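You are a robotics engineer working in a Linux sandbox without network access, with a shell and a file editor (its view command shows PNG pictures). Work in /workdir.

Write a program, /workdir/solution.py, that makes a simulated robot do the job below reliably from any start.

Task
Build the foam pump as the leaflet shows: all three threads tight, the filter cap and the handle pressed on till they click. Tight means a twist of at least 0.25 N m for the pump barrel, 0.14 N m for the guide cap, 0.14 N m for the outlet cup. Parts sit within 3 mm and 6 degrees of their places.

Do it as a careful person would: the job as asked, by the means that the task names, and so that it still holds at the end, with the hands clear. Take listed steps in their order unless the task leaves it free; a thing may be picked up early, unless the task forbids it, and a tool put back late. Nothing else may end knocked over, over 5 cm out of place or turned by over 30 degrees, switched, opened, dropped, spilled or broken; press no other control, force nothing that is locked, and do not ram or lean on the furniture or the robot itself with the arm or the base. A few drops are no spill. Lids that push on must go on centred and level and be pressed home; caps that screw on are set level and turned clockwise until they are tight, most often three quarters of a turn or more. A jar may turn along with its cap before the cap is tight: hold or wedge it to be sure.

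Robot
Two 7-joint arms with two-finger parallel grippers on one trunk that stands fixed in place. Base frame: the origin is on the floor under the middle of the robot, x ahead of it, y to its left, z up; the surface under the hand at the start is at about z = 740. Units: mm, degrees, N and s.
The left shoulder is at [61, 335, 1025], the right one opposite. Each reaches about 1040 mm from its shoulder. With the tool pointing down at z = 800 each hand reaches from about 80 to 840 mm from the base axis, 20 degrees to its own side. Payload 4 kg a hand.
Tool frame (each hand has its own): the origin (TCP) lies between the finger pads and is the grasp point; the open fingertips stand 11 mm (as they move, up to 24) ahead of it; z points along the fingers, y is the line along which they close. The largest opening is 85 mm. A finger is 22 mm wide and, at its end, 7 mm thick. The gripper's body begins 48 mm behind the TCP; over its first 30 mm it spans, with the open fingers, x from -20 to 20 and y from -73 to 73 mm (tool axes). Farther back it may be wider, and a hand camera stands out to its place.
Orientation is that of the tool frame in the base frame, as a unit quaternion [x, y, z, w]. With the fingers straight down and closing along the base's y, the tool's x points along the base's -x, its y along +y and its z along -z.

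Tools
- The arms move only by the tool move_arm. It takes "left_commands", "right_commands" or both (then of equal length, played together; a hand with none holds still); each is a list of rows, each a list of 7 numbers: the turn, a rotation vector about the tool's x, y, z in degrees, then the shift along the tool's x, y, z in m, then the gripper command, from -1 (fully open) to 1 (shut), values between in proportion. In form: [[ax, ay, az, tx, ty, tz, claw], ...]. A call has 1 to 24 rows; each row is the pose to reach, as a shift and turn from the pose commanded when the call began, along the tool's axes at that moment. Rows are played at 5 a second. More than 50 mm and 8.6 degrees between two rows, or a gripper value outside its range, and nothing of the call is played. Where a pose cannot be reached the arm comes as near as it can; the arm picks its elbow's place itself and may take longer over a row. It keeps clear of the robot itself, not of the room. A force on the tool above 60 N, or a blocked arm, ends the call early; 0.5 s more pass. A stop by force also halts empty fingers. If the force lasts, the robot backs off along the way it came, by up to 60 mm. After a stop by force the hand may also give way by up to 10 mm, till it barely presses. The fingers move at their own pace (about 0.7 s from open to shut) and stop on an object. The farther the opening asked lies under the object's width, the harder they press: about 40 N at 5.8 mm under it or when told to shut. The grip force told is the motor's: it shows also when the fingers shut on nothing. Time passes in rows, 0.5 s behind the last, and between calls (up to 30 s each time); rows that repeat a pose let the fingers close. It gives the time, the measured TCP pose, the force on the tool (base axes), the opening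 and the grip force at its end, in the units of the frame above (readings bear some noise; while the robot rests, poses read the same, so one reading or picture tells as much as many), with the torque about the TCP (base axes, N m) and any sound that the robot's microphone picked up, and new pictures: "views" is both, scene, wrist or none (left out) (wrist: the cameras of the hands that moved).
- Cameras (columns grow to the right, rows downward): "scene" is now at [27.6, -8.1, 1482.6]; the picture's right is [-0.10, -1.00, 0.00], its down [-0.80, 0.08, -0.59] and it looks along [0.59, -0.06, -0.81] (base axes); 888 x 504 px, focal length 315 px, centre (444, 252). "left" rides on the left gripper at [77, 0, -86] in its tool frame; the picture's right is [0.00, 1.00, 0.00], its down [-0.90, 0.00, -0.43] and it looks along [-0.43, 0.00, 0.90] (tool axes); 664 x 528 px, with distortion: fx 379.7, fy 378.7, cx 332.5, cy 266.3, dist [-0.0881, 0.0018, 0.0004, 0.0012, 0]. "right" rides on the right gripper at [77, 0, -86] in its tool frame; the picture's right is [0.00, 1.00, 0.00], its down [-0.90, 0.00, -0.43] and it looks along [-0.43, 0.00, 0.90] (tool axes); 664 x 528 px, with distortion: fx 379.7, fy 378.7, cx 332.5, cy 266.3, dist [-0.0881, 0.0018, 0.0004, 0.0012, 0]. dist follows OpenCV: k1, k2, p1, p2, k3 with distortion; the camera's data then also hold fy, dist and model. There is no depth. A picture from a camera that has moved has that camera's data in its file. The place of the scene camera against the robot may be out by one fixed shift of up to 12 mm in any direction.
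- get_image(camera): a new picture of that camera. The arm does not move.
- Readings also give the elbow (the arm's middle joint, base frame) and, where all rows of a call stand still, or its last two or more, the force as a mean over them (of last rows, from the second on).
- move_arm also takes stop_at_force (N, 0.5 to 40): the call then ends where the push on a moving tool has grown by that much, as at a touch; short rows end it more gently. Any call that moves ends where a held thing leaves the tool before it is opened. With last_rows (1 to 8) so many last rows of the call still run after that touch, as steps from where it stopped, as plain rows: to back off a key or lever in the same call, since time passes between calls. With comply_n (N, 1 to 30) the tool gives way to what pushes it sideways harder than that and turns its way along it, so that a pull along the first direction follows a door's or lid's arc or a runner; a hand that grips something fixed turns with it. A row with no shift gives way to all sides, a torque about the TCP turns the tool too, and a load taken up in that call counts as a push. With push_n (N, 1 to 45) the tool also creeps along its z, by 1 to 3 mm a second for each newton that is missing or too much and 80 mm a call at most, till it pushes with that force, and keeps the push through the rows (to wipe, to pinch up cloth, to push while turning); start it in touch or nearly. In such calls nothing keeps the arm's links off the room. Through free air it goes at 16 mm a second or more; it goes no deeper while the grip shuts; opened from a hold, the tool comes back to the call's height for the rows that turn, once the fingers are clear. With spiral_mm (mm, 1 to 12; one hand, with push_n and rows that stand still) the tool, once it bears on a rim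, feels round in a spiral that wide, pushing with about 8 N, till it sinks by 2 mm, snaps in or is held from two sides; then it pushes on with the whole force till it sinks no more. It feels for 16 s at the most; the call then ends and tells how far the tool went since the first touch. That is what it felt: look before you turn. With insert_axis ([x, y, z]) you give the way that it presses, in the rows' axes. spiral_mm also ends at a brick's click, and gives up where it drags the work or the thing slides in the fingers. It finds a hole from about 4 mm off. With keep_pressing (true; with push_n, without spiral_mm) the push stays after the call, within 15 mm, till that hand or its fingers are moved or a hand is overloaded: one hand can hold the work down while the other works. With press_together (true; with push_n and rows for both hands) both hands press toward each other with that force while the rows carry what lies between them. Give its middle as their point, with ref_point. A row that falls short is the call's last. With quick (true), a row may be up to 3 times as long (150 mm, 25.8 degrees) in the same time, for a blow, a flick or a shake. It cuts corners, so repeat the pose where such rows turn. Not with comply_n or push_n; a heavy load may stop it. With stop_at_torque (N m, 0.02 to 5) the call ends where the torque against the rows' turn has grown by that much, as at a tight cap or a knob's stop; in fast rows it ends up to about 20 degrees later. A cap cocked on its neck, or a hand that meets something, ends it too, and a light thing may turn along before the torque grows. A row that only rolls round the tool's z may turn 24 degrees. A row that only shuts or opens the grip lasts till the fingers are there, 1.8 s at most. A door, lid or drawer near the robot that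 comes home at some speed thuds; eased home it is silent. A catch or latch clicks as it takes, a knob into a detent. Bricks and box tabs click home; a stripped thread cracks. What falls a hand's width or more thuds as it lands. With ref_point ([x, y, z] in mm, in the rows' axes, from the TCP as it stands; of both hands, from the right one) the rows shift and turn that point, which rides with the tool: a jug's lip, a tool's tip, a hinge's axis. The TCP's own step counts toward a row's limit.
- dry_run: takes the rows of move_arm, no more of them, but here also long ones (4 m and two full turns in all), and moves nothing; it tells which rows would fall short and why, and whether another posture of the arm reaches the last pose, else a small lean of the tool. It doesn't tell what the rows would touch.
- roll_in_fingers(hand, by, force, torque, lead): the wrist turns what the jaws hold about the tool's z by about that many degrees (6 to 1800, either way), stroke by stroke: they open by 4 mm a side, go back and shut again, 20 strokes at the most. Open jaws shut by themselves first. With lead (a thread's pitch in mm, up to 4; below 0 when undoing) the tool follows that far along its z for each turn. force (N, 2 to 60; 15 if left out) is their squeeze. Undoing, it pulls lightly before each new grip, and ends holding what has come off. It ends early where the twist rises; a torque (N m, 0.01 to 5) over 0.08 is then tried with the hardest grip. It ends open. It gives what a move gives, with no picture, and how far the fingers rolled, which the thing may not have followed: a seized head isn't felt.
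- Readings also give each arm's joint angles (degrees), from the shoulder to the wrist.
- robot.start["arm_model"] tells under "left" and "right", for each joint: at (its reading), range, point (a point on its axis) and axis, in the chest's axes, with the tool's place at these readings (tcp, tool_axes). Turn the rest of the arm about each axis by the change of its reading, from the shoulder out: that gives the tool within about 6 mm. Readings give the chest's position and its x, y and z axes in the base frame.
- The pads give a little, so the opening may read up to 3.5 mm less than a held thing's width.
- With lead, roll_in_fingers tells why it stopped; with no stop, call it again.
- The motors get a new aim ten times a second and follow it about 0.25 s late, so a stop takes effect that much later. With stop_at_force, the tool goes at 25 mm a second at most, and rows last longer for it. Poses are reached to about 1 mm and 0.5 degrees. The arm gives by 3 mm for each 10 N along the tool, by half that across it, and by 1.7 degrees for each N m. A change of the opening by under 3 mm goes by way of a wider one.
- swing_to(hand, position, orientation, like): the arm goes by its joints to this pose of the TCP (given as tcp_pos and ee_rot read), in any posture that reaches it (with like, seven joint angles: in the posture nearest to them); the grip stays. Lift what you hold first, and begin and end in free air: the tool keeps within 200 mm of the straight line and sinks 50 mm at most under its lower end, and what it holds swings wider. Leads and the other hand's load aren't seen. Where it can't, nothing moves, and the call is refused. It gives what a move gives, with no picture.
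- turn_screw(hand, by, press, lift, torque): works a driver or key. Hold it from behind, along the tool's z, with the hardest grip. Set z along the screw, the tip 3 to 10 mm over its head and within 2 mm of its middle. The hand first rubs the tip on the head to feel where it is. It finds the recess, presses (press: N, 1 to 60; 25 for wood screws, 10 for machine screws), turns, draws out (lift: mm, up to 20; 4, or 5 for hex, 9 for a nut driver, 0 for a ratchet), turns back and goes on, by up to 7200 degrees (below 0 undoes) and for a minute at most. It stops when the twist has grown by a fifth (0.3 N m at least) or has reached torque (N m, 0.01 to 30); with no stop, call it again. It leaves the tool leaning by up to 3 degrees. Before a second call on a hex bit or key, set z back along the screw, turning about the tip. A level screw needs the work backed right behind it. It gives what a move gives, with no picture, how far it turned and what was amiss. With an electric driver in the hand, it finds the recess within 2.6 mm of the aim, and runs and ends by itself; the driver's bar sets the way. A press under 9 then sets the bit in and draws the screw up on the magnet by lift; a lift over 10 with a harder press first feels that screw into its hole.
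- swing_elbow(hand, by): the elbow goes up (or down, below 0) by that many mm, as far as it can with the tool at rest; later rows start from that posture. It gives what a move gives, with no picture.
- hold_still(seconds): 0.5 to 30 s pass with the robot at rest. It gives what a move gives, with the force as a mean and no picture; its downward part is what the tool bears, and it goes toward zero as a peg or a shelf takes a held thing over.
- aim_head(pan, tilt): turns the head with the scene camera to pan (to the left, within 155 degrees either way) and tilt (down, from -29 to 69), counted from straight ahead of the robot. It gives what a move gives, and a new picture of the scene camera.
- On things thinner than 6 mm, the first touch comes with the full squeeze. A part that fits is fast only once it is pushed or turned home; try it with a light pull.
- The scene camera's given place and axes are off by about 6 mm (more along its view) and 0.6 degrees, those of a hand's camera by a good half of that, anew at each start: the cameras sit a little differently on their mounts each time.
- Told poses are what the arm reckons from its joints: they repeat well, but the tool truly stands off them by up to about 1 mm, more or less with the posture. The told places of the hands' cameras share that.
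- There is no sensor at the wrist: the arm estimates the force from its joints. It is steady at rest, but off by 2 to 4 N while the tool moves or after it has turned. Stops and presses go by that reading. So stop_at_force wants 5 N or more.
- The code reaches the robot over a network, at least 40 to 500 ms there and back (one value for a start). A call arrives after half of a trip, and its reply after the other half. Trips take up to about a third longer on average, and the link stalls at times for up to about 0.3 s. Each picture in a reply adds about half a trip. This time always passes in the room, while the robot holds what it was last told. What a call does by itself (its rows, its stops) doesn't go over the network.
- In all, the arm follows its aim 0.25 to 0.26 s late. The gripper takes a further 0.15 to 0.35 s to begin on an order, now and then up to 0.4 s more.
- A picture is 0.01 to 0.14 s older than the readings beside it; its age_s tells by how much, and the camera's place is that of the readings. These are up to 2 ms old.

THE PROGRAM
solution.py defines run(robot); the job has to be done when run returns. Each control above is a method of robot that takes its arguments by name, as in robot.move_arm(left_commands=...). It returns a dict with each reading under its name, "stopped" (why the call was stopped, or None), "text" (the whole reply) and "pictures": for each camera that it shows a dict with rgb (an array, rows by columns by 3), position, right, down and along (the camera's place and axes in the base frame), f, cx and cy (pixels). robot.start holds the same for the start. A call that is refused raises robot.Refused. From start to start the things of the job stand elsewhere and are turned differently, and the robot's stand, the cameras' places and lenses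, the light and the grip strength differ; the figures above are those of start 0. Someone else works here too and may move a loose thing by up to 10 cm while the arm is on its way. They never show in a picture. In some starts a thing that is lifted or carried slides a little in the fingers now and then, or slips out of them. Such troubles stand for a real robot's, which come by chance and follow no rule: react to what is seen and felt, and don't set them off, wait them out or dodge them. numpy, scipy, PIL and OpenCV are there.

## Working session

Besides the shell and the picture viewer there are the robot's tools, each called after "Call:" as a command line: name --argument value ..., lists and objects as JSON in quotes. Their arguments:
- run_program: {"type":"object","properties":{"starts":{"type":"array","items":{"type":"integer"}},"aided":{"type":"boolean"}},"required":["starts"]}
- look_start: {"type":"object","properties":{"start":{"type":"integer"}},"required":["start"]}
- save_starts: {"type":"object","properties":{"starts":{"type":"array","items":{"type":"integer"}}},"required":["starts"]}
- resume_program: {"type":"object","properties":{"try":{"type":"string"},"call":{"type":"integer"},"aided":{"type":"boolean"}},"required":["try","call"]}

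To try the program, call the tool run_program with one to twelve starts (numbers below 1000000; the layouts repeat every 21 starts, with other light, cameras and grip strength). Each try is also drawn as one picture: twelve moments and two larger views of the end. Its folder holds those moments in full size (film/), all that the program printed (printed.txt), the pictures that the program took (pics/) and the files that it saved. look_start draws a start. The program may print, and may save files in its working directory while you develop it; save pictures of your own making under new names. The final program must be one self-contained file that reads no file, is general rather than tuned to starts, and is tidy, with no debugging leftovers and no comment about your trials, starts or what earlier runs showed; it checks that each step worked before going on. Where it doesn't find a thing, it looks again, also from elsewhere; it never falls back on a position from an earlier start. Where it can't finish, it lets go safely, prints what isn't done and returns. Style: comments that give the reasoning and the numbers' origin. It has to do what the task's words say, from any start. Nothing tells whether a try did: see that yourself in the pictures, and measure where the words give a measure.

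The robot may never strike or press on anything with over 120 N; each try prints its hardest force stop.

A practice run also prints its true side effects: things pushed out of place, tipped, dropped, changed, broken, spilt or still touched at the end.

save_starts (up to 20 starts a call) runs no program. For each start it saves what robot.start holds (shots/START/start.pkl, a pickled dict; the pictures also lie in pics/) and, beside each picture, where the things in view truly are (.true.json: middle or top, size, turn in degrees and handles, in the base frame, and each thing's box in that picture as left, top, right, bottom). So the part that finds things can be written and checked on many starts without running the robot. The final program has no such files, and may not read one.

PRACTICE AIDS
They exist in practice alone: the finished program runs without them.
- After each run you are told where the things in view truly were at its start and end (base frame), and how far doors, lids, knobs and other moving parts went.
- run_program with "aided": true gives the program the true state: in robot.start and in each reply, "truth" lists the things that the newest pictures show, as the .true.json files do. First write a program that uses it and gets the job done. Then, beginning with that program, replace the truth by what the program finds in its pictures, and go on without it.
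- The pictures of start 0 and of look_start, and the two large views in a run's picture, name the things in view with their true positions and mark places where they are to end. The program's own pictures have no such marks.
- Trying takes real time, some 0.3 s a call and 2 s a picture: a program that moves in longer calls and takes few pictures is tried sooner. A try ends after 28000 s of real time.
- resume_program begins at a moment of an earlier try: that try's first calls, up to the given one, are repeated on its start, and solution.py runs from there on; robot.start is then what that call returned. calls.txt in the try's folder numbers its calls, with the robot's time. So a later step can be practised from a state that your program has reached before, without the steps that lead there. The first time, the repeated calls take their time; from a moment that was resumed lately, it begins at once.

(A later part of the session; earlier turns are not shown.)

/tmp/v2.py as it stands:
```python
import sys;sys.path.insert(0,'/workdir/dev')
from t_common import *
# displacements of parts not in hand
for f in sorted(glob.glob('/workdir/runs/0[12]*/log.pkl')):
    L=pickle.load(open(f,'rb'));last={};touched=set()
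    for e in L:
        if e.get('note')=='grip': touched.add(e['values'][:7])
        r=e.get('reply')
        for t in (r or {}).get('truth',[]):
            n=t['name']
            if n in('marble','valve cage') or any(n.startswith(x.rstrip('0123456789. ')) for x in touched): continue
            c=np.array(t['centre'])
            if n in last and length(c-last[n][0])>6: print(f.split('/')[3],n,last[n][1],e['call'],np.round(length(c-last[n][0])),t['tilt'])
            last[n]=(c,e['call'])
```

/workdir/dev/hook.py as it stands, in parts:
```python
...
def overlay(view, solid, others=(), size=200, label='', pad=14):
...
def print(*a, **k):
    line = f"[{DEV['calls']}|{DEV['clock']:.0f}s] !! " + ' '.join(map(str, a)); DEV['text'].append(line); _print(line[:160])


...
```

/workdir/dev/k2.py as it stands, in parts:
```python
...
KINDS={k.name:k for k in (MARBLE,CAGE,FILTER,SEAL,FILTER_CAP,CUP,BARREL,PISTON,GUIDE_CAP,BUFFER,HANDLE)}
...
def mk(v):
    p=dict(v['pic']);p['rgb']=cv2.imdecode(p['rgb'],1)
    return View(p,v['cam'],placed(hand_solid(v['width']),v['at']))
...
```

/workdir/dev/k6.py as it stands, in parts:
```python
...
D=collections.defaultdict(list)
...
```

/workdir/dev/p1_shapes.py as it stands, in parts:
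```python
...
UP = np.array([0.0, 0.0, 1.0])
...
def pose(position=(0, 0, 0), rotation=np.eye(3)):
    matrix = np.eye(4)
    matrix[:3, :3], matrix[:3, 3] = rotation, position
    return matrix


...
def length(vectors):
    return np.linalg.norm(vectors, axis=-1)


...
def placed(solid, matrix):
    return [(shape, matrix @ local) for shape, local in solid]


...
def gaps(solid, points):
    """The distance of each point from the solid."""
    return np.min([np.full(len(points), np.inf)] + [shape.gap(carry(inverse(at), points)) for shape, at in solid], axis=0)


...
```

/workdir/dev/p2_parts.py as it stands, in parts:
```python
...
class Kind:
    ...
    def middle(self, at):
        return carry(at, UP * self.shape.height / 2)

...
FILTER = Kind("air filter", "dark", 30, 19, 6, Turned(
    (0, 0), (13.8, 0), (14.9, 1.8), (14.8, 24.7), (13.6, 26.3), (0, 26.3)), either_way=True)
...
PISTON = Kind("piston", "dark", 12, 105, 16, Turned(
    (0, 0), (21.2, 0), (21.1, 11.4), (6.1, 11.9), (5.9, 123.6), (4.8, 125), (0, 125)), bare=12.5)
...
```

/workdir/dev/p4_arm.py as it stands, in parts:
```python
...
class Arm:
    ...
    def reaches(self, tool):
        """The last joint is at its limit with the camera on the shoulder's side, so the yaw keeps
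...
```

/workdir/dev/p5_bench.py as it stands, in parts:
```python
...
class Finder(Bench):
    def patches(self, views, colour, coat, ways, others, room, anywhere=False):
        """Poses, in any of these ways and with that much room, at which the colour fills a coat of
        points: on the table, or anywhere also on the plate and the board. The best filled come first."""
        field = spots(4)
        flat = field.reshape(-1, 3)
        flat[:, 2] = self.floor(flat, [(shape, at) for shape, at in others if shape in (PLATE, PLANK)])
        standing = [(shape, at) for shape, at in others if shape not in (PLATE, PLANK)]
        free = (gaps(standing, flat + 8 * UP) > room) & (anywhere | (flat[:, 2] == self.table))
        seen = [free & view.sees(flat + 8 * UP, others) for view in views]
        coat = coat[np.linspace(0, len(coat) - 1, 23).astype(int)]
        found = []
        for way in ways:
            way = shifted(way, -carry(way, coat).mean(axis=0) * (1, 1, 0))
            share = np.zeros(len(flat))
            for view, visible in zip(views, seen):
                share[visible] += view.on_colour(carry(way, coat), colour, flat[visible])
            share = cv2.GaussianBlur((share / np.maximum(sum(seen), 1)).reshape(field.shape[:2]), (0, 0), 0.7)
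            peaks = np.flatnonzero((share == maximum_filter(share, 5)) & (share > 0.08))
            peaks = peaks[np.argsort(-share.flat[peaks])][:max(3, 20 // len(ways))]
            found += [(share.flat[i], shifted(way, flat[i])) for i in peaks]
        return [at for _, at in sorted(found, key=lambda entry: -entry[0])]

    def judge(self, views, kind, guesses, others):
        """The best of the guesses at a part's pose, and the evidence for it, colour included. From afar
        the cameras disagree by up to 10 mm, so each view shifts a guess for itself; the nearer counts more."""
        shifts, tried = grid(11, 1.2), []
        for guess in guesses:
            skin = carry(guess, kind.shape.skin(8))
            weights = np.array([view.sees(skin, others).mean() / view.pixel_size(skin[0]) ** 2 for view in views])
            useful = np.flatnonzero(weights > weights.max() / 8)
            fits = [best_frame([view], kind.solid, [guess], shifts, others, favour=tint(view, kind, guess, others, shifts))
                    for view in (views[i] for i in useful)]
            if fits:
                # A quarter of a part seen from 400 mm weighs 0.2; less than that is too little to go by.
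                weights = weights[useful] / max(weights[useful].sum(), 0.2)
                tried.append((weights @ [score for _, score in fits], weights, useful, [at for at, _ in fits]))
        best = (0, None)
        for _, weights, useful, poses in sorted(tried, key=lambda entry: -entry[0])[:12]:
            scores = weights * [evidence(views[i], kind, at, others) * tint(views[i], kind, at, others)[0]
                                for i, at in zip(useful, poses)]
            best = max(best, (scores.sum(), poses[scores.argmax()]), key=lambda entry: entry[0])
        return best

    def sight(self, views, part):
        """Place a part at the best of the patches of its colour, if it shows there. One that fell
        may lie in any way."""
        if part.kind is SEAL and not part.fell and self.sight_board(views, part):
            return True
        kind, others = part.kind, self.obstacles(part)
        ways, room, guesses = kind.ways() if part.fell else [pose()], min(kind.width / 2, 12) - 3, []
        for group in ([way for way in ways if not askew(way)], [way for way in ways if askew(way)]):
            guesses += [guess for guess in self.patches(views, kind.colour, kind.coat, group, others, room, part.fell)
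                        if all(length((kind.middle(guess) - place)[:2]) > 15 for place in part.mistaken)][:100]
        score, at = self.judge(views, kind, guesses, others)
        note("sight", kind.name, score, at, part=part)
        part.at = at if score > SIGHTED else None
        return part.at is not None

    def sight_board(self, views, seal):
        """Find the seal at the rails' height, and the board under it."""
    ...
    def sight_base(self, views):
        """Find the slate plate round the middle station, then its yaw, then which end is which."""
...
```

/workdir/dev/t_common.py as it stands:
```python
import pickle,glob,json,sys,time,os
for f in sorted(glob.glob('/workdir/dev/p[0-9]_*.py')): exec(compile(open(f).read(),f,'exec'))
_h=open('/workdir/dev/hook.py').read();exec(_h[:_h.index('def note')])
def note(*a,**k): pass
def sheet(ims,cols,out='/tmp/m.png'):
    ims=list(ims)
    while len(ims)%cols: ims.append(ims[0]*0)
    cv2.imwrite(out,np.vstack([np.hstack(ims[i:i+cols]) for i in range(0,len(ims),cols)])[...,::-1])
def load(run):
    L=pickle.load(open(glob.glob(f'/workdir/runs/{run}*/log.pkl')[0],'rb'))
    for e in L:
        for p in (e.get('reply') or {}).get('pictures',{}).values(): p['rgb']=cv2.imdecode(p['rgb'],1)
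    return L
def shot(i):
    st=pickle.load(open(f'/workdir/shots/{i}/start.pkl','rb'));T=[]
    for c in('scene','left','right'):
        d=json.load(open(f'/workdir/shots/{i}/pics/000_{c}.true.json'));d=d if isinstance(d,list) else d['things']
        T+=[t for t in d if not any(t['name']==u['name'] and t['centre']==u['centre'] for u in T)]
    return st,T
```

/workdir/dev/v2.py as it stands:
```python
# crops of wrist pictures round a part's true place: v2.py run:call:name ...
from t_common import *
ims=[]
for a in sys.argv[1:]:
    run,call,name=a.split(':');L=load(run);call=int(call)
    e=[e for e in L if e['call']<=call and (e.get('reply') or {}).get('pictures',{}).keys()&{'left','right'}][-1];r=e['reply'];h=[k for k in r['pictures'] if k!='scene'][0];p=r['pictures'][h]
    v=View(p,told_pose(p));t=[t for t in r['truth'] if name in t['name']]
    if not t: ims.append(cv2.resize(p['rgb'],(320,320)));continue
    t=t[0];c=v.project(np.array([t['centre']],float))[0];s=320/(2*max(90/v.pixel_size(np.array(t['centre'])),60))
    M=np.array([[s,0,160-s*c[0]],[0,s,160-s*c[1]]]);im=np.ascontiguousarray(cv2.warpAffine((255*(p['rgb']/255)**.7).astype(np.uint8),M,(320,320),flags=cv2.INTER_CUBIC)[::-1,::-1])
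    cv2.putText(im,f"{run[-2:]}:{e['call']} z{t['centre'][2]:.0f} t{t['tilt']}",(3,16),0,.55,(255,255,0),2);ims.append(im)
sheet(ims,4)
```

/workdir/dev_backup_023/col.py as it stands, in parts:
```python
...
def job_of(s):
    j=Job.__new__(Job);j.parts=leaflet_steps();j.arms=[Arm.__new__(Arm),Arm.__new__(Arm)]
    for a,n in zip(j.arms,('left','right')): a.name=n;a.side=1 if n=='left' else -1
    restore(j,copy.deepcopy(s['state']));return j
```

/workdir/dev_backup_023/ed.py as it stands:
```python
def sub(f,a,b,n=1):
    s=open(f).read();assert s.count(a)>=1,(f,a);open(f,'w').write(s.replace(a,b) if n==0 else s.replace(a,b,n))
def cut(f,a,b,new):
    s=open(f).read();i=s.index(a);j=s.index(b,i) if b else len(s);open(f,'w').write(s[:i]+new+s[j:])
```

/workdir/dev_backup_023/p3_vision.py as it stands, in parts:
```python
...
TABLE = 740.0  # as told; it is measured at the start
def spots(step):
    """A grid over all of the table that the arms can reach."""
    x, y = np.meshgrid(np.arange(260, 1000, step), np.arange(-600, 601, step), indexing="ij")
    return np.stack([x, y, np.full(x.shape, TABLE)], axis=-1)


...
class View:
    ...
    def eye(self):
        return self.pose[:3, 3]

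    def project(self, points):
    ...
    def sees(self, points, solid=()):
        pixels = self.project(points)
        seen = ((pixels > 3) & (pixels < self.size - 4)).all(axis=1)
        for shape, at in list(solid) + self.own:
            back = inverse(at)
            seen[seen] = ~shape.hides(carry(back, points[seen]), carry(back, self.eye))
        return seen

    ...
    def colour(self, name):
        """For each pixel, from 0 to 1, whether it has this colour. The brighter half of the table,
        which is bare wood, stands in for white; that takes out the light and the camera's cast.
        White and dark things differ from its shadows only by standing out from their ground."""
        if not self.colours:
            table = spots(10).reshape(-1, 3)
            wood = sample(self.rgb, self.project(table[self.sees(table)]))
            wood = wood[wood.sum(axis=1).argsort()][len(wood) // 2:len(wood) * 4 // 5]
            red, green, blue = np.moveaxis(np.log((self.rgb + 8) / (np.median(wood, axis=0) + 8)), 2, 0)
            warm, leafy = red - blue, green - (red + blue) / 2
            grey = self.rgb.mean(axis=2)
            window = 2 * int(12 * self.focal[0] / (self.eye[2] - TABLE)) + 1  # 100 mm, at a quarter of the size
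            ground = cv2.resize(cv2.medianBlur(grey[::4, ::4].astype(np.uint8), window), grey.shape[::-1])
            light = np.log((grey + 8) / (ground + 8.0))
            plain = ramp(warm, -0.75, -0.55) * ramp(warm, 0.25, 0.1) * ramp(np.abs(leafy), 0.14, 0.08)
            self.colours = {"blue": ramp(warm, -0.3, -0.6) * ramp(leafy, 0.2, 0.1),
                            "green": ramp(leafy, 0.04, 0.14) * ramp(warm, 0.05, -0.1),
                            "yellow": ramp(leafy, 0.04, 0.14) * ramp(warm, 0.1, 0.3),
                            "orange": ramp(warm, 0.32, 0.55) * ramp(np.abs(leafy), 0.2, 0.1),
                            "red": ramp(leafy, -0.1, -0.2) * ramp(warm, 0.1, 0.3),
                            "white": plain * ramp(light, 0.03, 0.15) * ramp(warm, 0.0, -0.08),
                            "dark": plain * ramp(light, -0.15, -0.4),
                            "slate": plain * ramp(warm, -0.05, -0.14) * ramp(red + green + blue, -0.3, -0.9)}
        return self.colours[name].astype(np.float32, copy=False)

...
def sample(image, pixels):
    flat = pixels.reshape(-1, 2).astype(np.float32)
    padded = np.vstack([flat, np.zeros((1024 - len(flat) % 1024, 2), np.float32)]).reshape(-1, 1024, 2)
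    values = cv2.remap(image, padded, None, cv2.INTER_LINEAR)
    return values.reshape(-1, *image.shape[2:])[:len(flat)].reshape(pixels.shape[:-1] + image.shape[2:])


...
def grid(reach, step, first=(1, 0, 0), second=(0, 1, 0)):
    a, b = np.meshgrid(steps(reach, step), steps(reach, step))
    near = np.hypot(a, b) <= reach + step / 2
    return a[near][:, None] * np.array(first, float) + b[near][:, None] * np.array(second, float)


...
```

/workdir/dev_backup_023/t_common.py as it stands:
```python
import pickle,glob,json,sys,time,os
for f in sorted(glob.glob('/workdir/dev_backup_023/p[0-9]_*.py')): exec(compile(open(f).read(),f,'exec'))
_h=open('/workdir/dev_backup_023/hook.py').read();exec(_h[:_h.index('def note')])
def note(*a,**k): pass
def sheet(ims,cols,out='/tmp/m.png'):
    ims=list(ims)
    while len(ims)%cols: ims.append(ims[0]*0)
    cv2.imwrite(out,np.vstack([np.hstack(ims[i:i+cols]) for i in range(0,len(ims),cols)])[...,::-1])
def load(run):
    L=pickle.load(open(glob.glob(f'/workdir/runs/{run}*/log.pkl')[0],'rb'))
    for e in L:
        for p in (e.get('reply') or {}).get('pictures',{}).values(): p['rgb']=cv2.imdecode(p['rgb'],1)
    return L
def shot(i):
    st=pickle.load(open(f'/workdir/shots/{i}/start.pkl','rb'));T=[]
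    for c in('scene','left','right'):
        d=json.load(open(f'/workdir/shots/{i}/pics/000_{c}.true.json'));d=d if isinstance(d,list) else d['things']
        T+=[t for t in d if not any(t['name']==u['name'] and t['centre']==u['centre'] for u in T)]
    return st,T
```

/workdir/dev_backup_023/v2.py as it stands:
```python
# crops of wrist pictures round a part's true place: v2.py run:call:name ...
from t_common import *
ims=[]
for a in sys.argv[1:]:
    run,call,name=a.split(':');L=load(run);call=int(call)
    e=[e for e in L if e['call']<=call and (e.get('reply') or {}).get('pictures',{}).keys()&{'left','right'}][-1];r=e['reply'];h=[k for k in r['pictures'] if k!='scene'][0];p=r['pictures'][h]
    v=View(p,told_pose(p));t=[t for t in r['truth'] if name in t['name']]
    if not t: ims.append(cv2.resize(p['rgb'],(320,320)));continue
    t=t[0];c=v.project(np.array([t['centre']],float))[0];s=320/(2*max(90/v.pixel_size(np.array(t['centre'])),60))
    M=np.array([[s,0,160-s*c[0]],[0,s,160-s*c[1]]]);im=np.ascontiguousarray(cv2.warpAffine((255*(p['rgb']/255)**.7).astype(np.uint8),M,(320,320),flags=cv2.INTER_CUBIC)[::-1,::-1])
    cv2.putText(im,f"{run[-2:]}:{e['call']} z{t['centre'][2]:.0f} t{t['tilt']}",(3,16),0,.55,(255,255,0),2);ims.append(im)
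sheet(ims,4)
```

View /tmp/m.png

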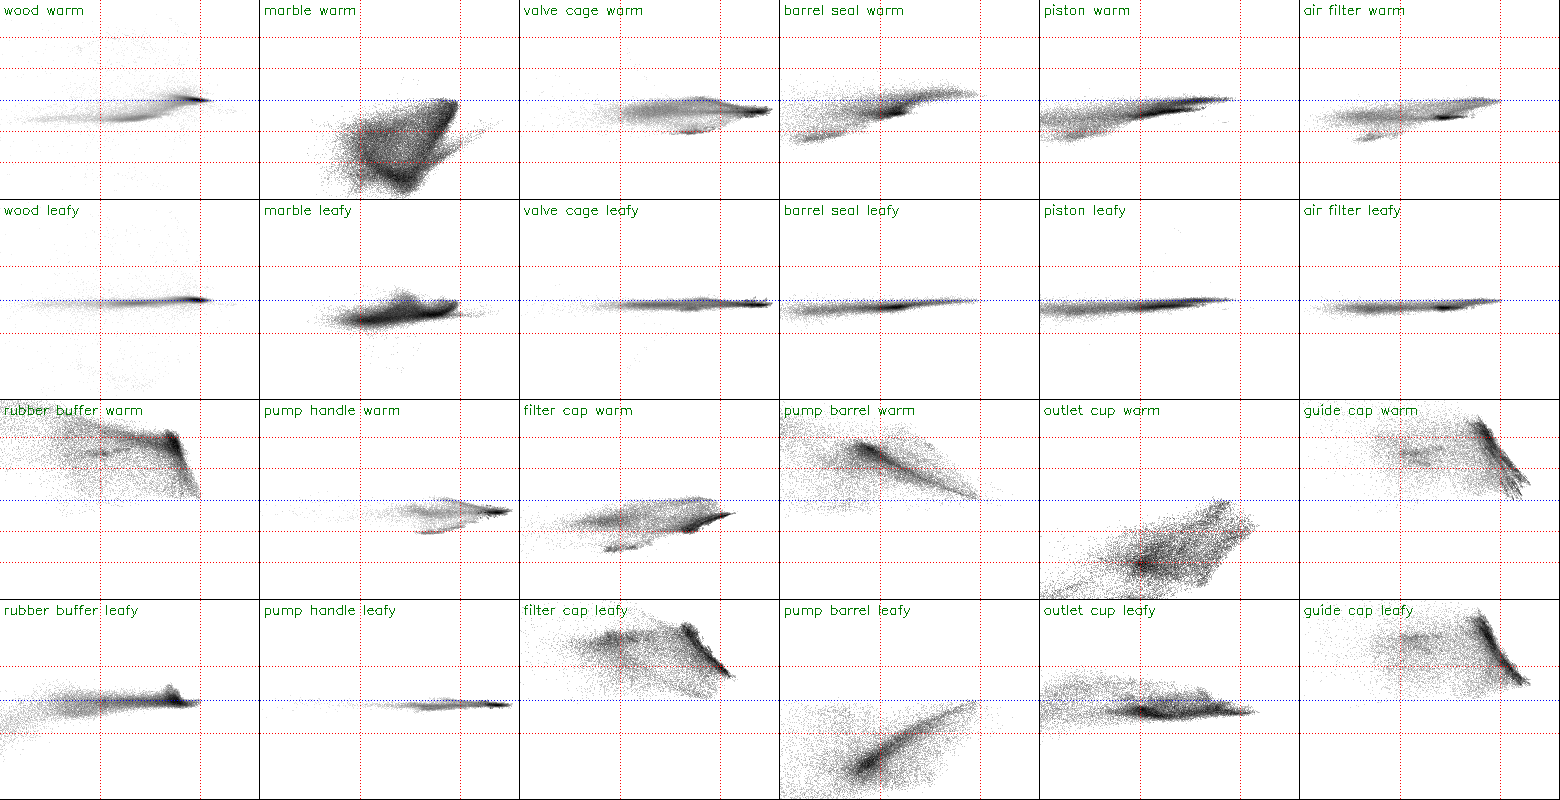

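```bash
cd /workdir/dev; cat > k7.py <<'E'
from k6 import *
np.set_printoptions(suppress=True,precision=2,linewidth=200)
def ramp(v,a,b): return np.clip((v-a)/(b-a),0,1)
defs={'white a':lambda l,w,f:ramp(w,-.75,-.55)*ramp(abs(f),.14,.08)*ramp(w-.45*l,-.14,-.24),
'white b':lambda l,w,f:ramp(w,-.75,-.55)*ramp(abs(f),.14,.08)*ramp(w-.45*l,-.1,-.2),
'white c':lambda l,w,f:ramp(w,-.75,-.55)*ramp(abs(f),.14,.08)*ramp(w-.45*l,-.1,-.22)*ramp(l,-.6,-.45),
'white d':lambda l,w,f:ramp(w,-.75,-.55)*ramp(abs(f),.14,.08)*ramp(w-.5*l,-.1,-.22),
'blue old':lambda l,w,f:ramp(w,-.3,-.6)*ramp(f,.2,.1),'blue new':lambda l,w,f:ramp(w,-.45,-.7)*ramp(f,.2,.1),'blue new2':lambda l,w,f:ramp(w,-.5,-.75)*ramp(f,.2,.1)}
for n,f in defs.items():
    print(n)
    for k,cs in D.items():
        t=np.array([f(*c.T).mean() for c in cs if len(c)])
        if np.percentile(t,99)>.03 or k=='wood': print(f'   {k:14}',len(t),np.percentile(t,[0,1,5,50,95,99,100]))
E
python3 k7.py
```

```text
white a
   wood           1247 [0.   0.   0.   0.   0.   0.02 0.05]
   marble         594 [0.   0.01 0.04 0.13 0.28 0.32 0.34]
   valve cage     619 [0.24 0.32 0.39 0.58 0.77 0.81 0.88]
   pump handle    262 [0.19 0.48 0.58 0.8  0.91 0.93 0.94]
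   outlet cup     269 [0.   0.01 0.02 0.08 0.35 0.39 0.42]
white b
   wood           1247 [0.   0.   0.   0.   0.01 0.02 0.05]
   marble         594 [0.   0.03 0.05 0.16 0.32 0.38 0.41]
   valve cage     619 [0.3  0.34 0.42 0.62 0.8  0.85 0.91]
   air filter     277 [0.   0.   0.   0.   0.01 0.04 0.13]
   pump handle    262 [0.23 0.51 0.64 0.85 0.93 0.95 0.97]
   outlet cup     269 [0.   0.01 0.02 0.09 0.37 0.42 0.49]
white c
   wood           1247 [0.   0.   0.   0.   0.01 0.02 0.05]
   marble         594 [0.   0.   0.02 0.13 0.27 0.33 0.35]
   valve cage     619 [0.28 0.33 0.41 0.61 0.79 0.84 0.91]
   pump handle    262 [0.22 0.5  0.63 0.84 0.93 0.94 0.96]
   outlet cup     269 [0.   0.   0.01 0.06 0.33 0.36 0.38]
white d
   wood           1247 [0.   0.   0.   0.   0.   0.02 0.05]
   marble         594 [0.   0.01 0.04 0.14 0.29 0.35 0.37]
   valve cage     619 [0.29 0.33 0.41 0.61 0.79 0.84 0.9 ]
   pump handle    262 [0.22 0.5  0.62 0.83 0.93 0.95 0.96]
   outlet cup     269 [0.   0.01 0.02 0.08 0.35 0.39 0.42]
blue old
   wood           1247 [0.   0.   0.   0.   0.02 0.03 0.07]
   marble         594 [0.49 0.54 0.61 0.77 0.91 0.97 1.  ]
   valve cage     619 [0.   0.   0.   0.   0.39 0.52 0.66]
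   barrel seal    229 [0.   0.   0.   0.   0.55 0.67 0.84]
   piston         344 [0.   0.02 0.03 0.07 0.14 0.25 0.68]
   air filter     277 [0.   0.   0.   0.01 0.5  0.57 0.69]
   pump handle    262 [0.   0.   0.   0.   0.36 0.55 0.6 ]
   outlet cup     269 [0.6  0.7  0.77 0.9  0.98 0.99 0.99]
blue new
   wood           1247 [0.   0.   0.   0.   0.   0.02 0.06]
   marble         594 [0.41 0.47 0.5  0.67 0.83 0.9  0.95]
   valve cage     619 [0.   0.   0.   0.   0.1  0.17 0.24]
   barrel seal    229 [0.   0.   0.   0.   0.29 0.39 0.5 ]
   piston         344 [0.   0.   0.   0.02 0.07 0.15 0.47]
   air filter     277 [0.   0.   0.   0.   0.23 0.33 0.38]
   pump handle    262 [0.   0.   0.   0.   0.11 0.2  0.21]
   outlet cup     269 [0.44 0.54 0.62 0.85 0.96 0.98 0.99]
blue new2
   wood           1247 [0.   0.   0.   0.   0.   0.02 0.06]
   marble         594 [0.35 0.42 0.45 0.63 0.79 0.86 0.92]
   valve cage     619 [0.   0.   0.   0.   0.03 0.06 0.09]
   barrel seal    229 [0.   0.   0.   0.   0.19 0.28 0.33]
   piston         344 [0.   0.   0.   0.01 0.05 0.1  0.34]
   air filter     277 [0.   0.   0.   0.   0.14 0.22 0.25]
   pump handle    262 [0.   0.   0.   0.   0.02 0.07 0.08]
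   outlet cup     269 [0.39 0.47 0.56 0.82 0.96 0.98 0.99]
```

```bash
cd /workdir/dev; cat > k8.py <<'E'
# survey replay on the logged first views
from k2 import *
from col import job_of
runs=sorted({v['run'] for v in V})[::-1];seen=set();R=[]
for run in runs:
    s=run.split('start')[1]
    if s not in seen: seen.add(s);R.append(run)
R=R[int(sys.argv[1])::2];todo={r:[v for v in V if v['run']==r and v['call']<=11] for r in R};del V
import io,contextlib
for run,vs in todo.items():
    j=job_of(dict(state=vs[0]['state']));base=j.base;j.base=None;j.board=None
    for p in j.parts: p.at=None
    T=[]
    for v in vs: T+=v['truth']
    views=[mk(v) for v in vs];sc={}
    def note(tag,*a,**k):
        if tag=='sight': sc[id(k['part'])]=a[1]
    Finder.sight.__globals__['note']=note
    ok=j.sight_base(views);out=[] if ok and length((j.base-base)[:3,3])<8 else ['BASE'];j.base=base
    for p in sorted(j.parts,key=lambda part:(part.kind in(PISTON,FILTER),-part.kind.shape.radius)):
        j.sight(views,p)
        if p.at is None: out.append(f'{p.kind.name} missed {sc.get(id(p),0):.2f}');continue
        d=min([length((p.at[:2,3]-t['centre'][:2])) for t in T if t['name']==p.kind.name],default=999)
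        if d>8: out.append(f'{p.kind.name} WRONG {sc[id(p)]:.2f} {p.at[:2,3]}')
    print(run,'; '.join(out),'| white',[round(sc[id(p)],2) for p in j.parts if p.kind.colour=='white'],'marble',[round(sc[id(p)],2) for p in j.parts[:2]],flush=True)
E
(python3 k8.py 0 > /tmp/a0 2>&1 & python3 k8.py 1 > /tmp/a1 2>&1; wait); cat /tmp/a0 /tmp/a1 | sed 's/np.float64//g;s/[()]//g' | sort > /tmp/old.txt
cat > /tmp/e.py <<'E'
from ed import *
cut('p3_vision.py','        """For each pixel, from 0 to 1, whether it has this colour.','        return self.colours[name]','''        """For each pixel, from 0 to 1, whether it has this colour. Colours count against the sunlit
        wood, the brightest and warmest quarter of the table: that takes out the light and the camera's
        cast. Dark things differ from shadows only by standing out from their ground. Shade takes away
        warmth, 0.45 times as much as light, and white is colder than the wood is in any shade."""
        if not self.colours:
            table = spots(10).reshape(-1, 3)
            wood = sample(self.rgb, self.project(table[self.sees(table)]))
            wood = wood[(wood @ (0, 1, -0.7)).argsort()][len(wood) * 15 // 20:len(wood) * 19 // 20]
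            red, green, blue = np.moveaxis(np.log((self.rgb + 8) / (np.median(wood, axis=0) + 8)), 2, 0)
            light, warm, leafy = (red + green + blue) / 3, red - blue, green - (red + blue) / 2
            grey = self.rgb.mean(axis=2)
            window = 2 * int(12 * self.focal[0] / (self.eye[2] - TABLE)) + 1  # 100 mm, at a quarter of the size
            ground = cv2.resize(cv2.medianBlur(grey[::4, ::4].astype(np.uint8), window), grey.shape[::-1])
            contrast = np.log((grey + 8) / (ground.astype(np.float32) + 8))
            plain = ramp(warm, -0.75, -0.55) * ramp(warm, 0.25, 0.1) * ramp(np.abs(leafy), 0.14, 0.08)
            self.colours = {"blue": ramp(warm, -0.5, -0.75) * ramp(leafy, 0.2, 0.1),
                            "green": ramp(leafy, 0.04, 0.14) * ramp(warm, 0.05, -0.1),
                            "yellow": ramp(leafy, 0.04, 0.14) * ramp(warm, 0.1, 0.3),
                            "orange": ramp(warm, 0.32, 0.55) * ramp(np.abs(leafy), 0.2, 0.1),
                            "red": ramp(leafy, -0.1, -0.2) * ramp(warm, 0.1, 0.3),
                            "white": plain * ramp(warm - 0.45 * light, -0.1, -0.2),
                            "dark": plain * ramp(contrast, -0.15, -0.4),
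                            "slate": plain * ramp(warm, -0.05, -0.14) * ramp(light, -0.13, -0.33)}
''')
E
cat ed.py; python3 - < /tmp/e.py; sed -n '/def colour/,/def edge/p' p3_vision.py | tail -8
(python3 k8.py 0 > /tmp/a0 2>&1 & python3 k8.py 1 > /tmp/a1 2>&1; wait); cat /tmp/a0 /tmp/a1 | sed 's/np.float64//g;s/[()]//g'| sort > /tmp/new.txt; paste -d'\n' /tmp/old.txt /tmp/new.txt | cut -c10-
```

```text
def sub(f,a,b,n=1):
    s=open(f).read();assert s.count(a)>=1,(f,a);open(f,'w').write(s.replace(a,b) if n==0 else s.replace(a,b,n))
def cut(f,a,b,new):
    s=open(f).read();i=s.index(a);j=s.index(b,i) if b else len(s);open(f,'w').write(s[:i]+new+s[j:])
                            "orange": ramp(warm, 0.32, 0.55) * ramp(np.abs(leafy), 0.2, 0.1),
                            "red": ramp(leafy, -0.1, -0.2) * ramp(warm, 0.1, 0.3),
                            "white": plain * ramp(warm - 0.45 * light, -0.1, -0.2),
                            "dark": plain * ramp(contrast, -0.15, -0.4),
                            "slate": plain * ramp(warm, -0.05, -0.14) * ramp(light, -0.13, -0.33)}
        return self.colours[name]

    def edge(self, pixels, normals, blur=0):
Still running in the background as job /tmp/bash_jobs.1000/a161a485813d (pid 29810).
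```

```bash
J=/tmp/bash_jobs.1000/a161a485813d; for i in $(seq 100); do [ -f $J/rc ] && break; sleep 5; done; cat $J/rc; tail -n +13 $J/stdout; cat $J/stderr
```

```text
0
42 marble WRONG 0.76 [759.4  73. ] | white [0.77, 0.71, 0.8] marble [0.77, 0.76]
42  | white [0.77, 0.71, 0.8] marble [0.77, 0.76]
59  | white [0.87, 0.66, 0.87] marble [0.77, 0.73]
59  | white [0.87, 0.68, 0.87] marble [0.77, 0.73]
60  | white [0.78, 0.77, 0.82] marble [0.8, 0.79]
60  | white [0.79, 0.77, 0.82] marble [0.8, 0.79]
61  | white [0.67, 0.67, 0.78] marble [0.77, 0.73]
61  | white [0.67, 0.67, 0.78] marble [0.77, 0.7]
62  | white [0.82, 0.73, 0.84] marble [0.79, 0.78]
62  | white [0.83, 0.77, 0.84] marble [0.79, 0.78]
63  | white [0.81, 0.74, 0.76] marble [0.8, 0.8]
63  | white [0.81, 0.74, 0.76] marble [0.8, 0.78]
64  | white [0.89, 0.72, 0.83] marble [0.77, 0.76]
64  | white [0.89, 0.72, 0.83] marble [0.76, 0.76]
65 BASE | white [0.71, 0.68, 0.82] marble [0.76, 0.74]
65 BASE | white [0.71, 0.68, 0.82] marble [0.75, 0.73]
66  | white [0.86, 0.85, 0.87] marble [0.79, 0.75]
66 valve cage WRONG 0.90 [ 507.6 -190. ] | white [0.9, 0.86, 0.87] marble [0.79, 0.76]
67  | white [0.77, 0.69, 0.82] marble [0.77, 0.7]
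67  | white [0.77, 0.7, 0.82] marble [0.77, 0.7]
68 BASE; marble WRONG 0.73 [722.2 220.2]; piston missed 0.44 | white [0.75, 0.73, 0.86] marble [0.77, 0.73]
68 BASE; piston missed 0.44 | white [0.73, 0.73, 0.86] marble [0.77, 0.74]
58 BASE | white [0.79, 0.74, 0.87] marble [0.78, 0.76]
58 BASE | white [0.79, 0.74, 0.87] marble [0.78, 0.76]
69 BASE | white [0.78, 0.7, 0.81] marble [0.77, 0.76]
69 BASE | white [0.78, 0.7, 0.81] marble [0.77, 0.76]
70  | white [0.8, 0.73, 0.85] marble [0.79, 0.78]
70  | white [0.8, 0.73, 0.85] marble [0.79, 0.78]
71  | white [0.77, 0.76, 0.87] marble [0.77, 0.77]
71  | white [0.77, 0.76, 0.87] marble [0.77, 0.77]
72  | white [0.78, 0.77, 0.83] marble [0.82, 0.78]
72  | white [0.79, 0.77, 0.83] marble [0.82, 0.79]
73 marble WRONG 0.76 [676.6   1.8] | white [0.8, 0.73, 0.83] marble [0.76, 0.74]
73  | white [0.8, 0.73, 0.83] marble [0.74, 0.73]
74  | white [0.8, 0.73, 0.84] marble [0.78, 0.76]
74  | white [0.8, 0.73, 0.83] marble [0.78, 0.73]
75  | white [0.8, 0.71, 0.84] marble [0.82, 0.81]
75  | white [0.8, 0.69, 0.84] marble [0.82, 0.81]
76 marble WRONG 0.83 [793.4 437.8] | white [0.76, 0.71, 0.84] marble [0.83, 0.79]
76 marble WRONG 0.82 [793.4 437.8] | white [0.76, 0.72, 0.84] marble [0.82, 0.78]
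77  | white [0.69, 0.6, 0.8] marble [0.77, 0.76]
77  | white [0.75, 0.61, 0.8] marble [0.77, 0.76]
78  | white [0.73, 0.71, 0.84] marble [0.78, 0.74]
78  | white [0.73, 0.71, 0.83] marble [0.78, 0.7]
79 BASE | white [0.72, 0.69, 0.85] marble [0.81, 0.81]
79 BASE | white [0.73, 0.69, 0.85] marble [0.81, 0.81]
80  | white [0.83, 0.69, 0.84] marble [0.82, 0.79]
80  | white [0.83, 0.69, 0.84] marble [0.82, 0.79]
86 BASE | white [0.72, 0.71, 0.83] marble [0.71, 0.69]
86 BASE | white [0.72, 0.71, 0.83] marble [0.71, 0.68]
81 piston WRONG 0.63 [669.3 342. ] | white [0.74, 0.7, 0.78] marble [0.78, 0.75]
81 piston WRONG 0.63 [669.3 342. ] | white [0.74, 0.7, 0.78] marble [0.77, 0.75]
82 piston WRONG 0.64 [791.7 -58. ] | white [0.71, 0.7, 0.87] marble [0.78, 0.74]
82 piston WRONG 0.64 [791.7 -58. ] | white [0.71, 0.69, 0.87] marble [0.78, 0.74]
83  | white [0.83, 0.75, 0.85] marble [0.79, 0.77]
83  | white [0.83, 0.75, 0.85] marble [0.79, 0.77]
84 marble WRONG 0.75 [758.2  68.2] | white [0.77, 0.69, 0.76] marble [0.77, 0.75]
84  | white [0.77, 0.69, 0.77] marble [0.77, 0.75]
85 outlet cup WRONG 0.60 [ 658.4 -234. ] | white [0.8, 0.74, 0.82] marble [0.78, 0.75]
85 outlet cup WRONG 0.56 [ 655.6 -235.6] | white [0.8, 0.74, 0.82] marble [0.78, 0.76]
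87  | white [0.86, 0.84, 0.86] marble [0.79, 0.78]
87  | white [0.86, 0.84, 0.86] marble [0.79, 0.78]
88  | white [0.74, 0.73, 0.84] marble [0.8, 0.77]
88  | white [0.75, 0.74, 0.84] marble [0.8, 0.76]
89 BASE | white [0.75, 0.74, 0.86] marble [0.8, 0.78]
89 BASE | white [0.77, 0.74, 0.86] marble [0.8, 0.78]
90  | white [0.81, 0.78, 0.81] marble [0.83, 0.82]
90  | white [0.81, 0.78, 0.81] marble [0.83, 0.82]
91  | white [0.78, 0.71, 0.86] marble [0.78, 0.78]
91  | white [0.78, 0.72, 0.86] marble [0.78, 0.76]
92 pump barrel missed 0.36 | white [0.72, 0.61, 0.85] marble [0.77, 0.75]
92 pump barrel missed 0.36 | white [0.72, 0.59, 0.85] marble [0.77, 0.75]
93 valve cage missed 0.28 | white [0.7, 0.28, 0.85] marble [0.78, 0.77]
93  | white [0.72, 0.7, 0.84] marble [0.78, 0.77]
94  | white [0.75, 0.73, 0.85] marble [0.79, 0.79]
94  | white [0.75, 0.73, 0.85] marble [0.79, 0.79]
95  | white [0.78, 0.78, 0.84] marble [0.82, 0.77]
95  | white [0.78, 0.78, 0.84] marble [0.82, 0.77]
96  | white [0.79, 0.73, 0.86] marble [0.8, 0.79]
96  | white [0.79, 0.73, 0.86] marble [0.8, 0.79]
97 BASE | white [0.73, 0.67, 0.82] marble [0.79, 0.78]
97  | white [0.73, 0.67, 0.82] marble [0.78, 0.77]
98  | white [0.76, 0.69, 0.85] marble [0.78, 0.76]
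98  | white [0.76, 0.69, 0.85] marble [0.78, 0.77]
99  | white [0.79, 0.77, 0.83] marble [0.82, 0.81]
99  | white [0.79, 0.77, 0.83] marble [0.82, 0.79]
```

```bash
cd /workdir/dev; cat > k9.py <<'E'
from k2 import *
ims=[]
for run,name,xy in [('021_start66','valve cage',(507.6,-190)),('022_start76','marble',(793.4,437.8)),('024_start81','piston',(669.3,342)),('024_start82','piston',(791.7,-58)),('024_start85','outlet cup',(655.6,-235.6))]:
    vs=[v for v in V if v['run']==run and v['call']<=11];T={(t['name'],*t['centre']) for v in [v for v in V if v['run']==run][:9] for t in v['truth']}
    print(run,name,xy,[t for t in T if t[0]==name],'near:',[t for t in T if np.hypot(t[1]-xy[0],t[2]-xy[1])<50])
    row=[]
    for v in vs:
        view=mk(v);p=np.array([[*xy,745.]])
        if view.sees(p)[0]:
            k=KINDS[name];row.append(overlay(view,placed(k.solid,pose((*xy,740))),label=f"{run[-2:]} {v['call']}",size=220))
    ims+=(row+[row[0]*0]*5)[:5]
sheet(ims,5)
E
python3 k9.py; grep -h "sight base\|\] base" ../runs/021_start65/notes.txt ../runs/021_start68/notes.txt ../runs/022_start69/notes.txt ../runs/022_start79/notes.txt ../runs/023_start86/notes.txt | grep -B0 -A2 "sight base" | cut -c1-120
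```

```text
021_start66 valve cage (507.6, -190) [('valve cage', 436.0, 275.0, 750.0), ('valve cage', 435.0, 134.0, 750.0)] near: [('outlet cup', 504.0, -193.0, 763.0)]
022_start76 marble (793.4, 437.8) [('marble', 801.0, 441.0, 748.0), ('marble', 725.0, 382.0, 748.0)] near: [('marble', 801.0, 441.0, 748.0)]
024_start81 piston (669.3, 342) [('piston', 679.0, 346.0, 803.0)] near: [('piston', 679.0, 346.0, 803.0)]
024_start82 piston (791.7, -58) [('piston', 799.0, -54.0, 803.0)] near: [('piston', 799.0, -54.0, 803.0)]
024_start85 outlet cup (655.6, -235.6) [('outlet cup', 678.0, -233.0, 763.0)] near: [('outlet cup', 678.0, -233.0, 763.0)]
[13|22s] sight base 0.27 [776.2 625.2 740. ]y-114
[15|31s] sight base 0.18 [381.2 610.7 740. ]y51
[17|37s] sight base 0.25 [331.4 614.4 740. ]y91
[19|44s] sight base 0.25 [331.4 614.4 740. ]y91
[21|51s] sight base 0.41 [ 604.3 -100.   740. ]y-90
[24|63s] sight base 0.72 [ 607.1 -101.8  740. ]y-90
[26|71s] base [ 606.  -101.2  740.6]y-90 fit=0.80
[34|111s] base [ 604.8 -100.5  740.6]y-90 fit=0.59
--
[13|20s] sight base 0.33 [ 440.9 -588.8  740. ]y177
[15|30s] sight base 0.17 [597.  184.8 740. ]y-66
[17|35s] sight base 0.17 [597.  184.8 740. ]y-66
[19|42s] sight base 0.71 [603.1  99.9 740. ]y-90
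[21|50s] base [604.3  99.7 739.6]y-90 fit=0.76
[29|85s] base [604.9  99.4 739.6]y-90 fit=0.73
--
[13|23s] sight base 0.33 [ 604.2 -134.9  740. ]y-91
[15|33s] sight base 0.17 [747.4 591.  740. ]y-55
[17|39s] sight base 0.24 [744.2 595.3 740. ]y21
[19|46s] sight base 0.62 [603.9 -51.5 740. ]y-90
[22|58s] base [604.2 -50.  740.1]y-90 fit=0.83
[29|90s] base [604.7 -50.1 740.1]y-90 fit=0.78
--
[13|21s] sight base 0.28 [ 753.1 -607.5  740. ]y165
[15|29s] sight base 0.21 [599.2 189.  740. ]y79
[17|34s] sight base 0.21 [599.2 189.  740. ]y79
[19|40s] sight base 0.79 [606.3  99.6 740. ]y-90
[21|46s] base [605.3  99.8 739.8]y-90 fit=0.83
[30|82s] base [604.7 100.5 739.8]y-90 fit=0.87
--
[77|173s] sight base 0.69 [611.2  85.4 739.8]y-91
[79|179s] base [609.8  85.8 739.8]y-91 fit=0.71
[88|191s] base [609.6  85.9 739.8]y-91 fit=0.78
--
[13|24s] sight base 0.34 [879.3 591.1 740. ]y180
[15|34s] sight base 0.22 [701.3 560.8 740. ]y-5
[17|39s] sight base 0.27 [870.3 562.7 740. ]y-15
[19|46s] sight base 0.22 [869.1 629.6 740. ]y-105
[21|53s] sight base 0.22 [869.1 629.6 740. ]y-105
[24|65s] sight base 0.82 [604.5 -98.9 740. ]y-90
[26|73s] base [604.3 -99.3 740.7]y-90 fit=0.87
[37|117s] base [ 603.  -100.4  740.7]y-90 fit=0.58
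```

View /tmp/m.png

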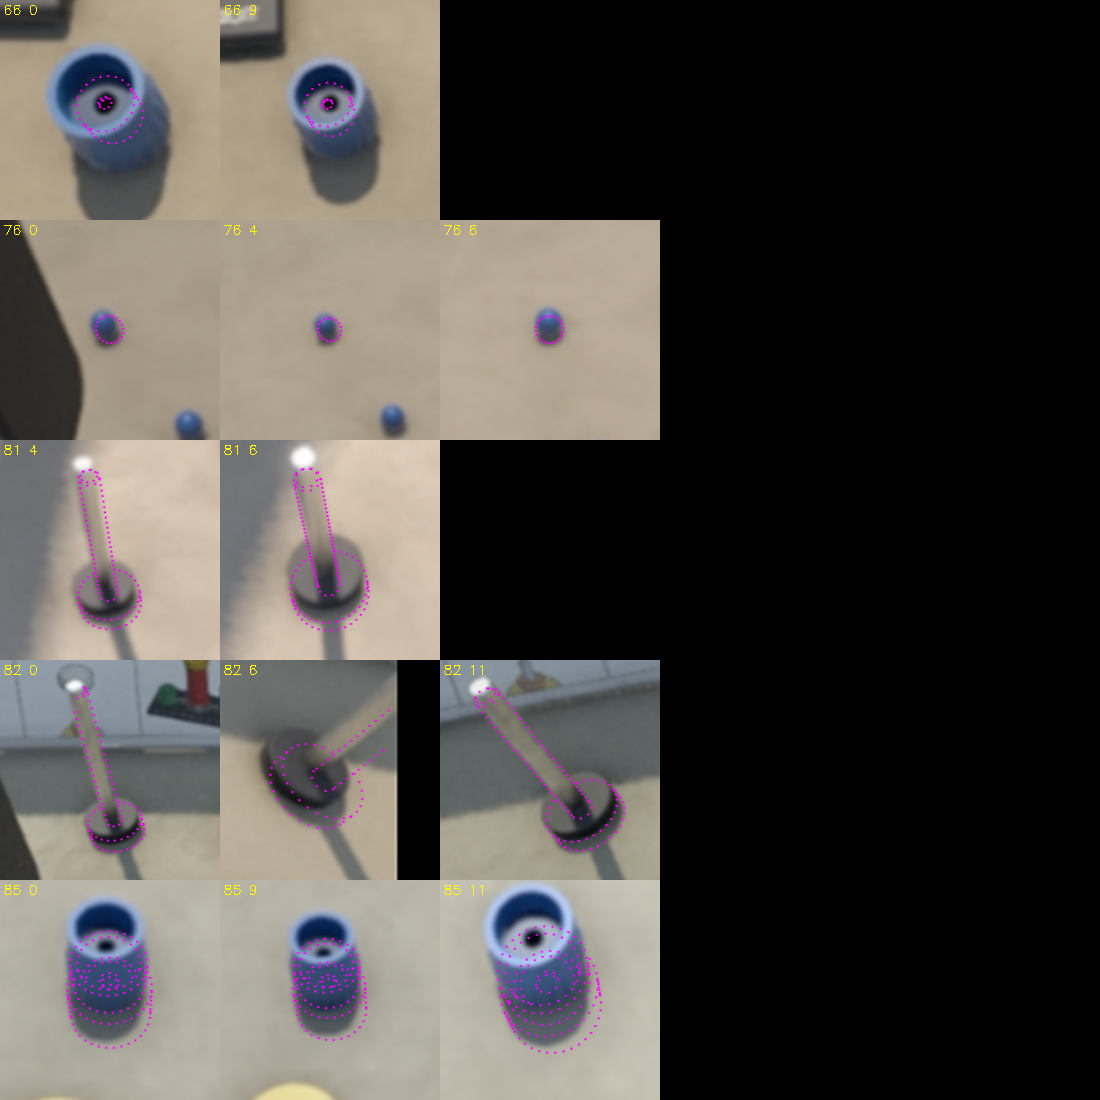

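```bash
cd /workdir/dev; cat > /tmp/e.py <<'E'
from ed import *
sub('p5_bench.py','''        free = (gaps(standing, flat + 8 * UP) > room) & (anywhere | (flat[:, 2] == self.table))
''','''        # The second height keeps out of the cup, whose white floor looks like a cage.
        free = np.minimum(*(gaps(standing, flat + z * UP) for z in (8, 28))) > room
        free &= anywhere | (flat[:, 2] == self.table)
''')
sub('p5_bench.py','''        score, at = self.judge(views, kind, guesses, others)
        note("sight", kind.name, score, at, part=part)
''','''        score, at = self.judge(views, kind, guesses, others)
        # A patch of colour can lie farther off the part than one round of judging reaches.
        if at is not None:
            score, at = max((score, at), self.judge(views, kind, [at], others), key=lambda entry: entry[0])
        note("sight", kind.name, score, at, part=part)
''')
sub('k8.py',"ok=j.sight_base(views);out=[] if ok and length((j.base-base)[:3,3])<8 else ['BASE'];j.base=base","out=[];j.base=base")
sub('k8.py',"if d>8: out.append(f'{p.kind.name} WRONG {sc[id(p)]:.2f} {p.at[:2,3]}')","if d>6: out.append(f'{p.kind.name} off {d:.0f} {sc[id(p)]:.2f}')")
sub('k8.py',""",'| white',[round(sc[id(p)],2) for p in j.parts if p.kind.colour=='white'],'marble',[round(sc[id(p)],2) for p in j.parts[:2]]""","")
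E
python3 - < /tmp/e.py; (python3 k8.py 0 > /tmp/a0 2>&1 & python3 k8.py 1 > /tmp/a1 2>&1; wait); cat /tmp/a0 /tmp/a1 | sort | cut -c10- | grep '[a-z]'; cat /tmp/a0 /tmp/a1 | wc -l
```

```text
68 piston missed 0.44
73 marble off 8 0.74
76 marble off 8 0.82
84 marble off 7 0.75
85 outlet cup off 20 0.59
43
```

```bash
cd /workdir/dev; cat > /tmp/e.py <<'E'
from ed import *
sub('p5_bench.py','def judge(self, views, kind, guesses, others):','def judge(self, views, kind, guesses, others, reach=11):')
sub('p5_bench.py','shifts, tried = grid(11, 1.2), []','shifts, tried = grid(reach, 1.2), []')
sub('p5_bench.py','''        # A patch of colour can lie farther off the part than one round of judging reaches.
        if at is not None:
            score, at = max((score, at), self.judge(views, kind, [at], others), key=lambda entry: entry[0])
''','''        # Shine and shade can put a large part's patch of colour well off its middle.
        if at is not None:
            wider = self.judge(views, kind, [at], others, reach=kind.shape.radius + 5)
            score, at = max((score, at), wider, key=lambda entry: entry[0])
''')
E
python3 - < /tmp/e.py; (python3 k8.py 0 > /tmp/a0 2>&1 & python3 k8.py 1 > /tmp/a1 2>&1; wait); cat /tmp/a0 /tmp/a1 | sort | cut -c10- | grep '[a-z]'; cat /tmp/a0 /tmp/a1 | wc -l
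```

```text
68 piston missed 0.44
73 marble off 8 0.74
76 marble off 8 0.82
84 marble off 7 0.75
43
```

```bash
cd /workdir/dev; python3 v2.py 025_start97:146:seal 025_start97:148:seal 025_start97:150:seal 025_start97:144:seal; cat t7.py
```

```text
# random fallen poses on the 21 layouts: is there a plan?
exec(open('s2.py').read().split("if __name__")[0])
import collections
from multiprocessing import Pool
def one(i):
    rng=np.random.default_rng(i);b,V,T=world(i);b.__class__=Job;out=[]
    for p in b.parts:
        if p.at is not None:
            home=p.at
            for k in range(2):
                rests=p.kind.shape.rests();rests=[r for r in rests if slant(r)<91 or not p.kind.either_way];rest=rests[rng.integers(len(rests))]
                if p.kind is PISTON: rest=rests[1]
                for _ in range(100):
                    t=rng.uniform()**1.5;xy=home[:2,3]*t+(1-t)*b.base[:2,3]+rng.normal(0,40,2)
                    at=pose((*xy,740),turn(rng.uniform(0,360)))@rest;o=b.obstacles(p);sk=carry(at,p.kind.shape.skin(4))
                    h=b.floor(sk,o);m=b.floor(p.kind.middle(at)[None],[x for x in o if x[0] in (PLATE,PLANK)])[0]
                    at=shifted(at,UP*(m-740))
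                    if (sk[:,2]+m-740>h-.5).all() and gap(b.leaflet,sk)>-5: break
                p.at=at;t0=time.time()
                try: pl=b.plan(p,b.arms,False);r='fit' if pl.foot is None else 'lay' if pl.lie else 'stand'
                except Trouble: r='NONE'
                out.append((p.kind.name,round(slant(at)),r,time.time()-t0,i,np.round(carry(inverse(b.base),p.kind.middle(at))).astype(int).tolist(),round(min(gap(b.leaflet,sk),999))))
        p.at=p.seat(b.base);p.fitted=p.seated=True
    return out
with Pool(2) as P: Rs=sum(P.map(one,range(21)),[])
print(collections.Counter(r[2] for r in Rs),max(r[3] for r in Rs))
G=collections.defaultdict(list)
for r in Rs: G[r[:2]].append(r)
for k,rs in sorted(G.items()):
  if any(r[2]=='NONE' for r in rs): print(k,dict(collections.Counter(r[2] for r in rs)),f'{max(r[3] for r in rs):.0f}s',[(r[4],r[5],r[6]) for r in rs if r[2]=='NONE'][:7])
```

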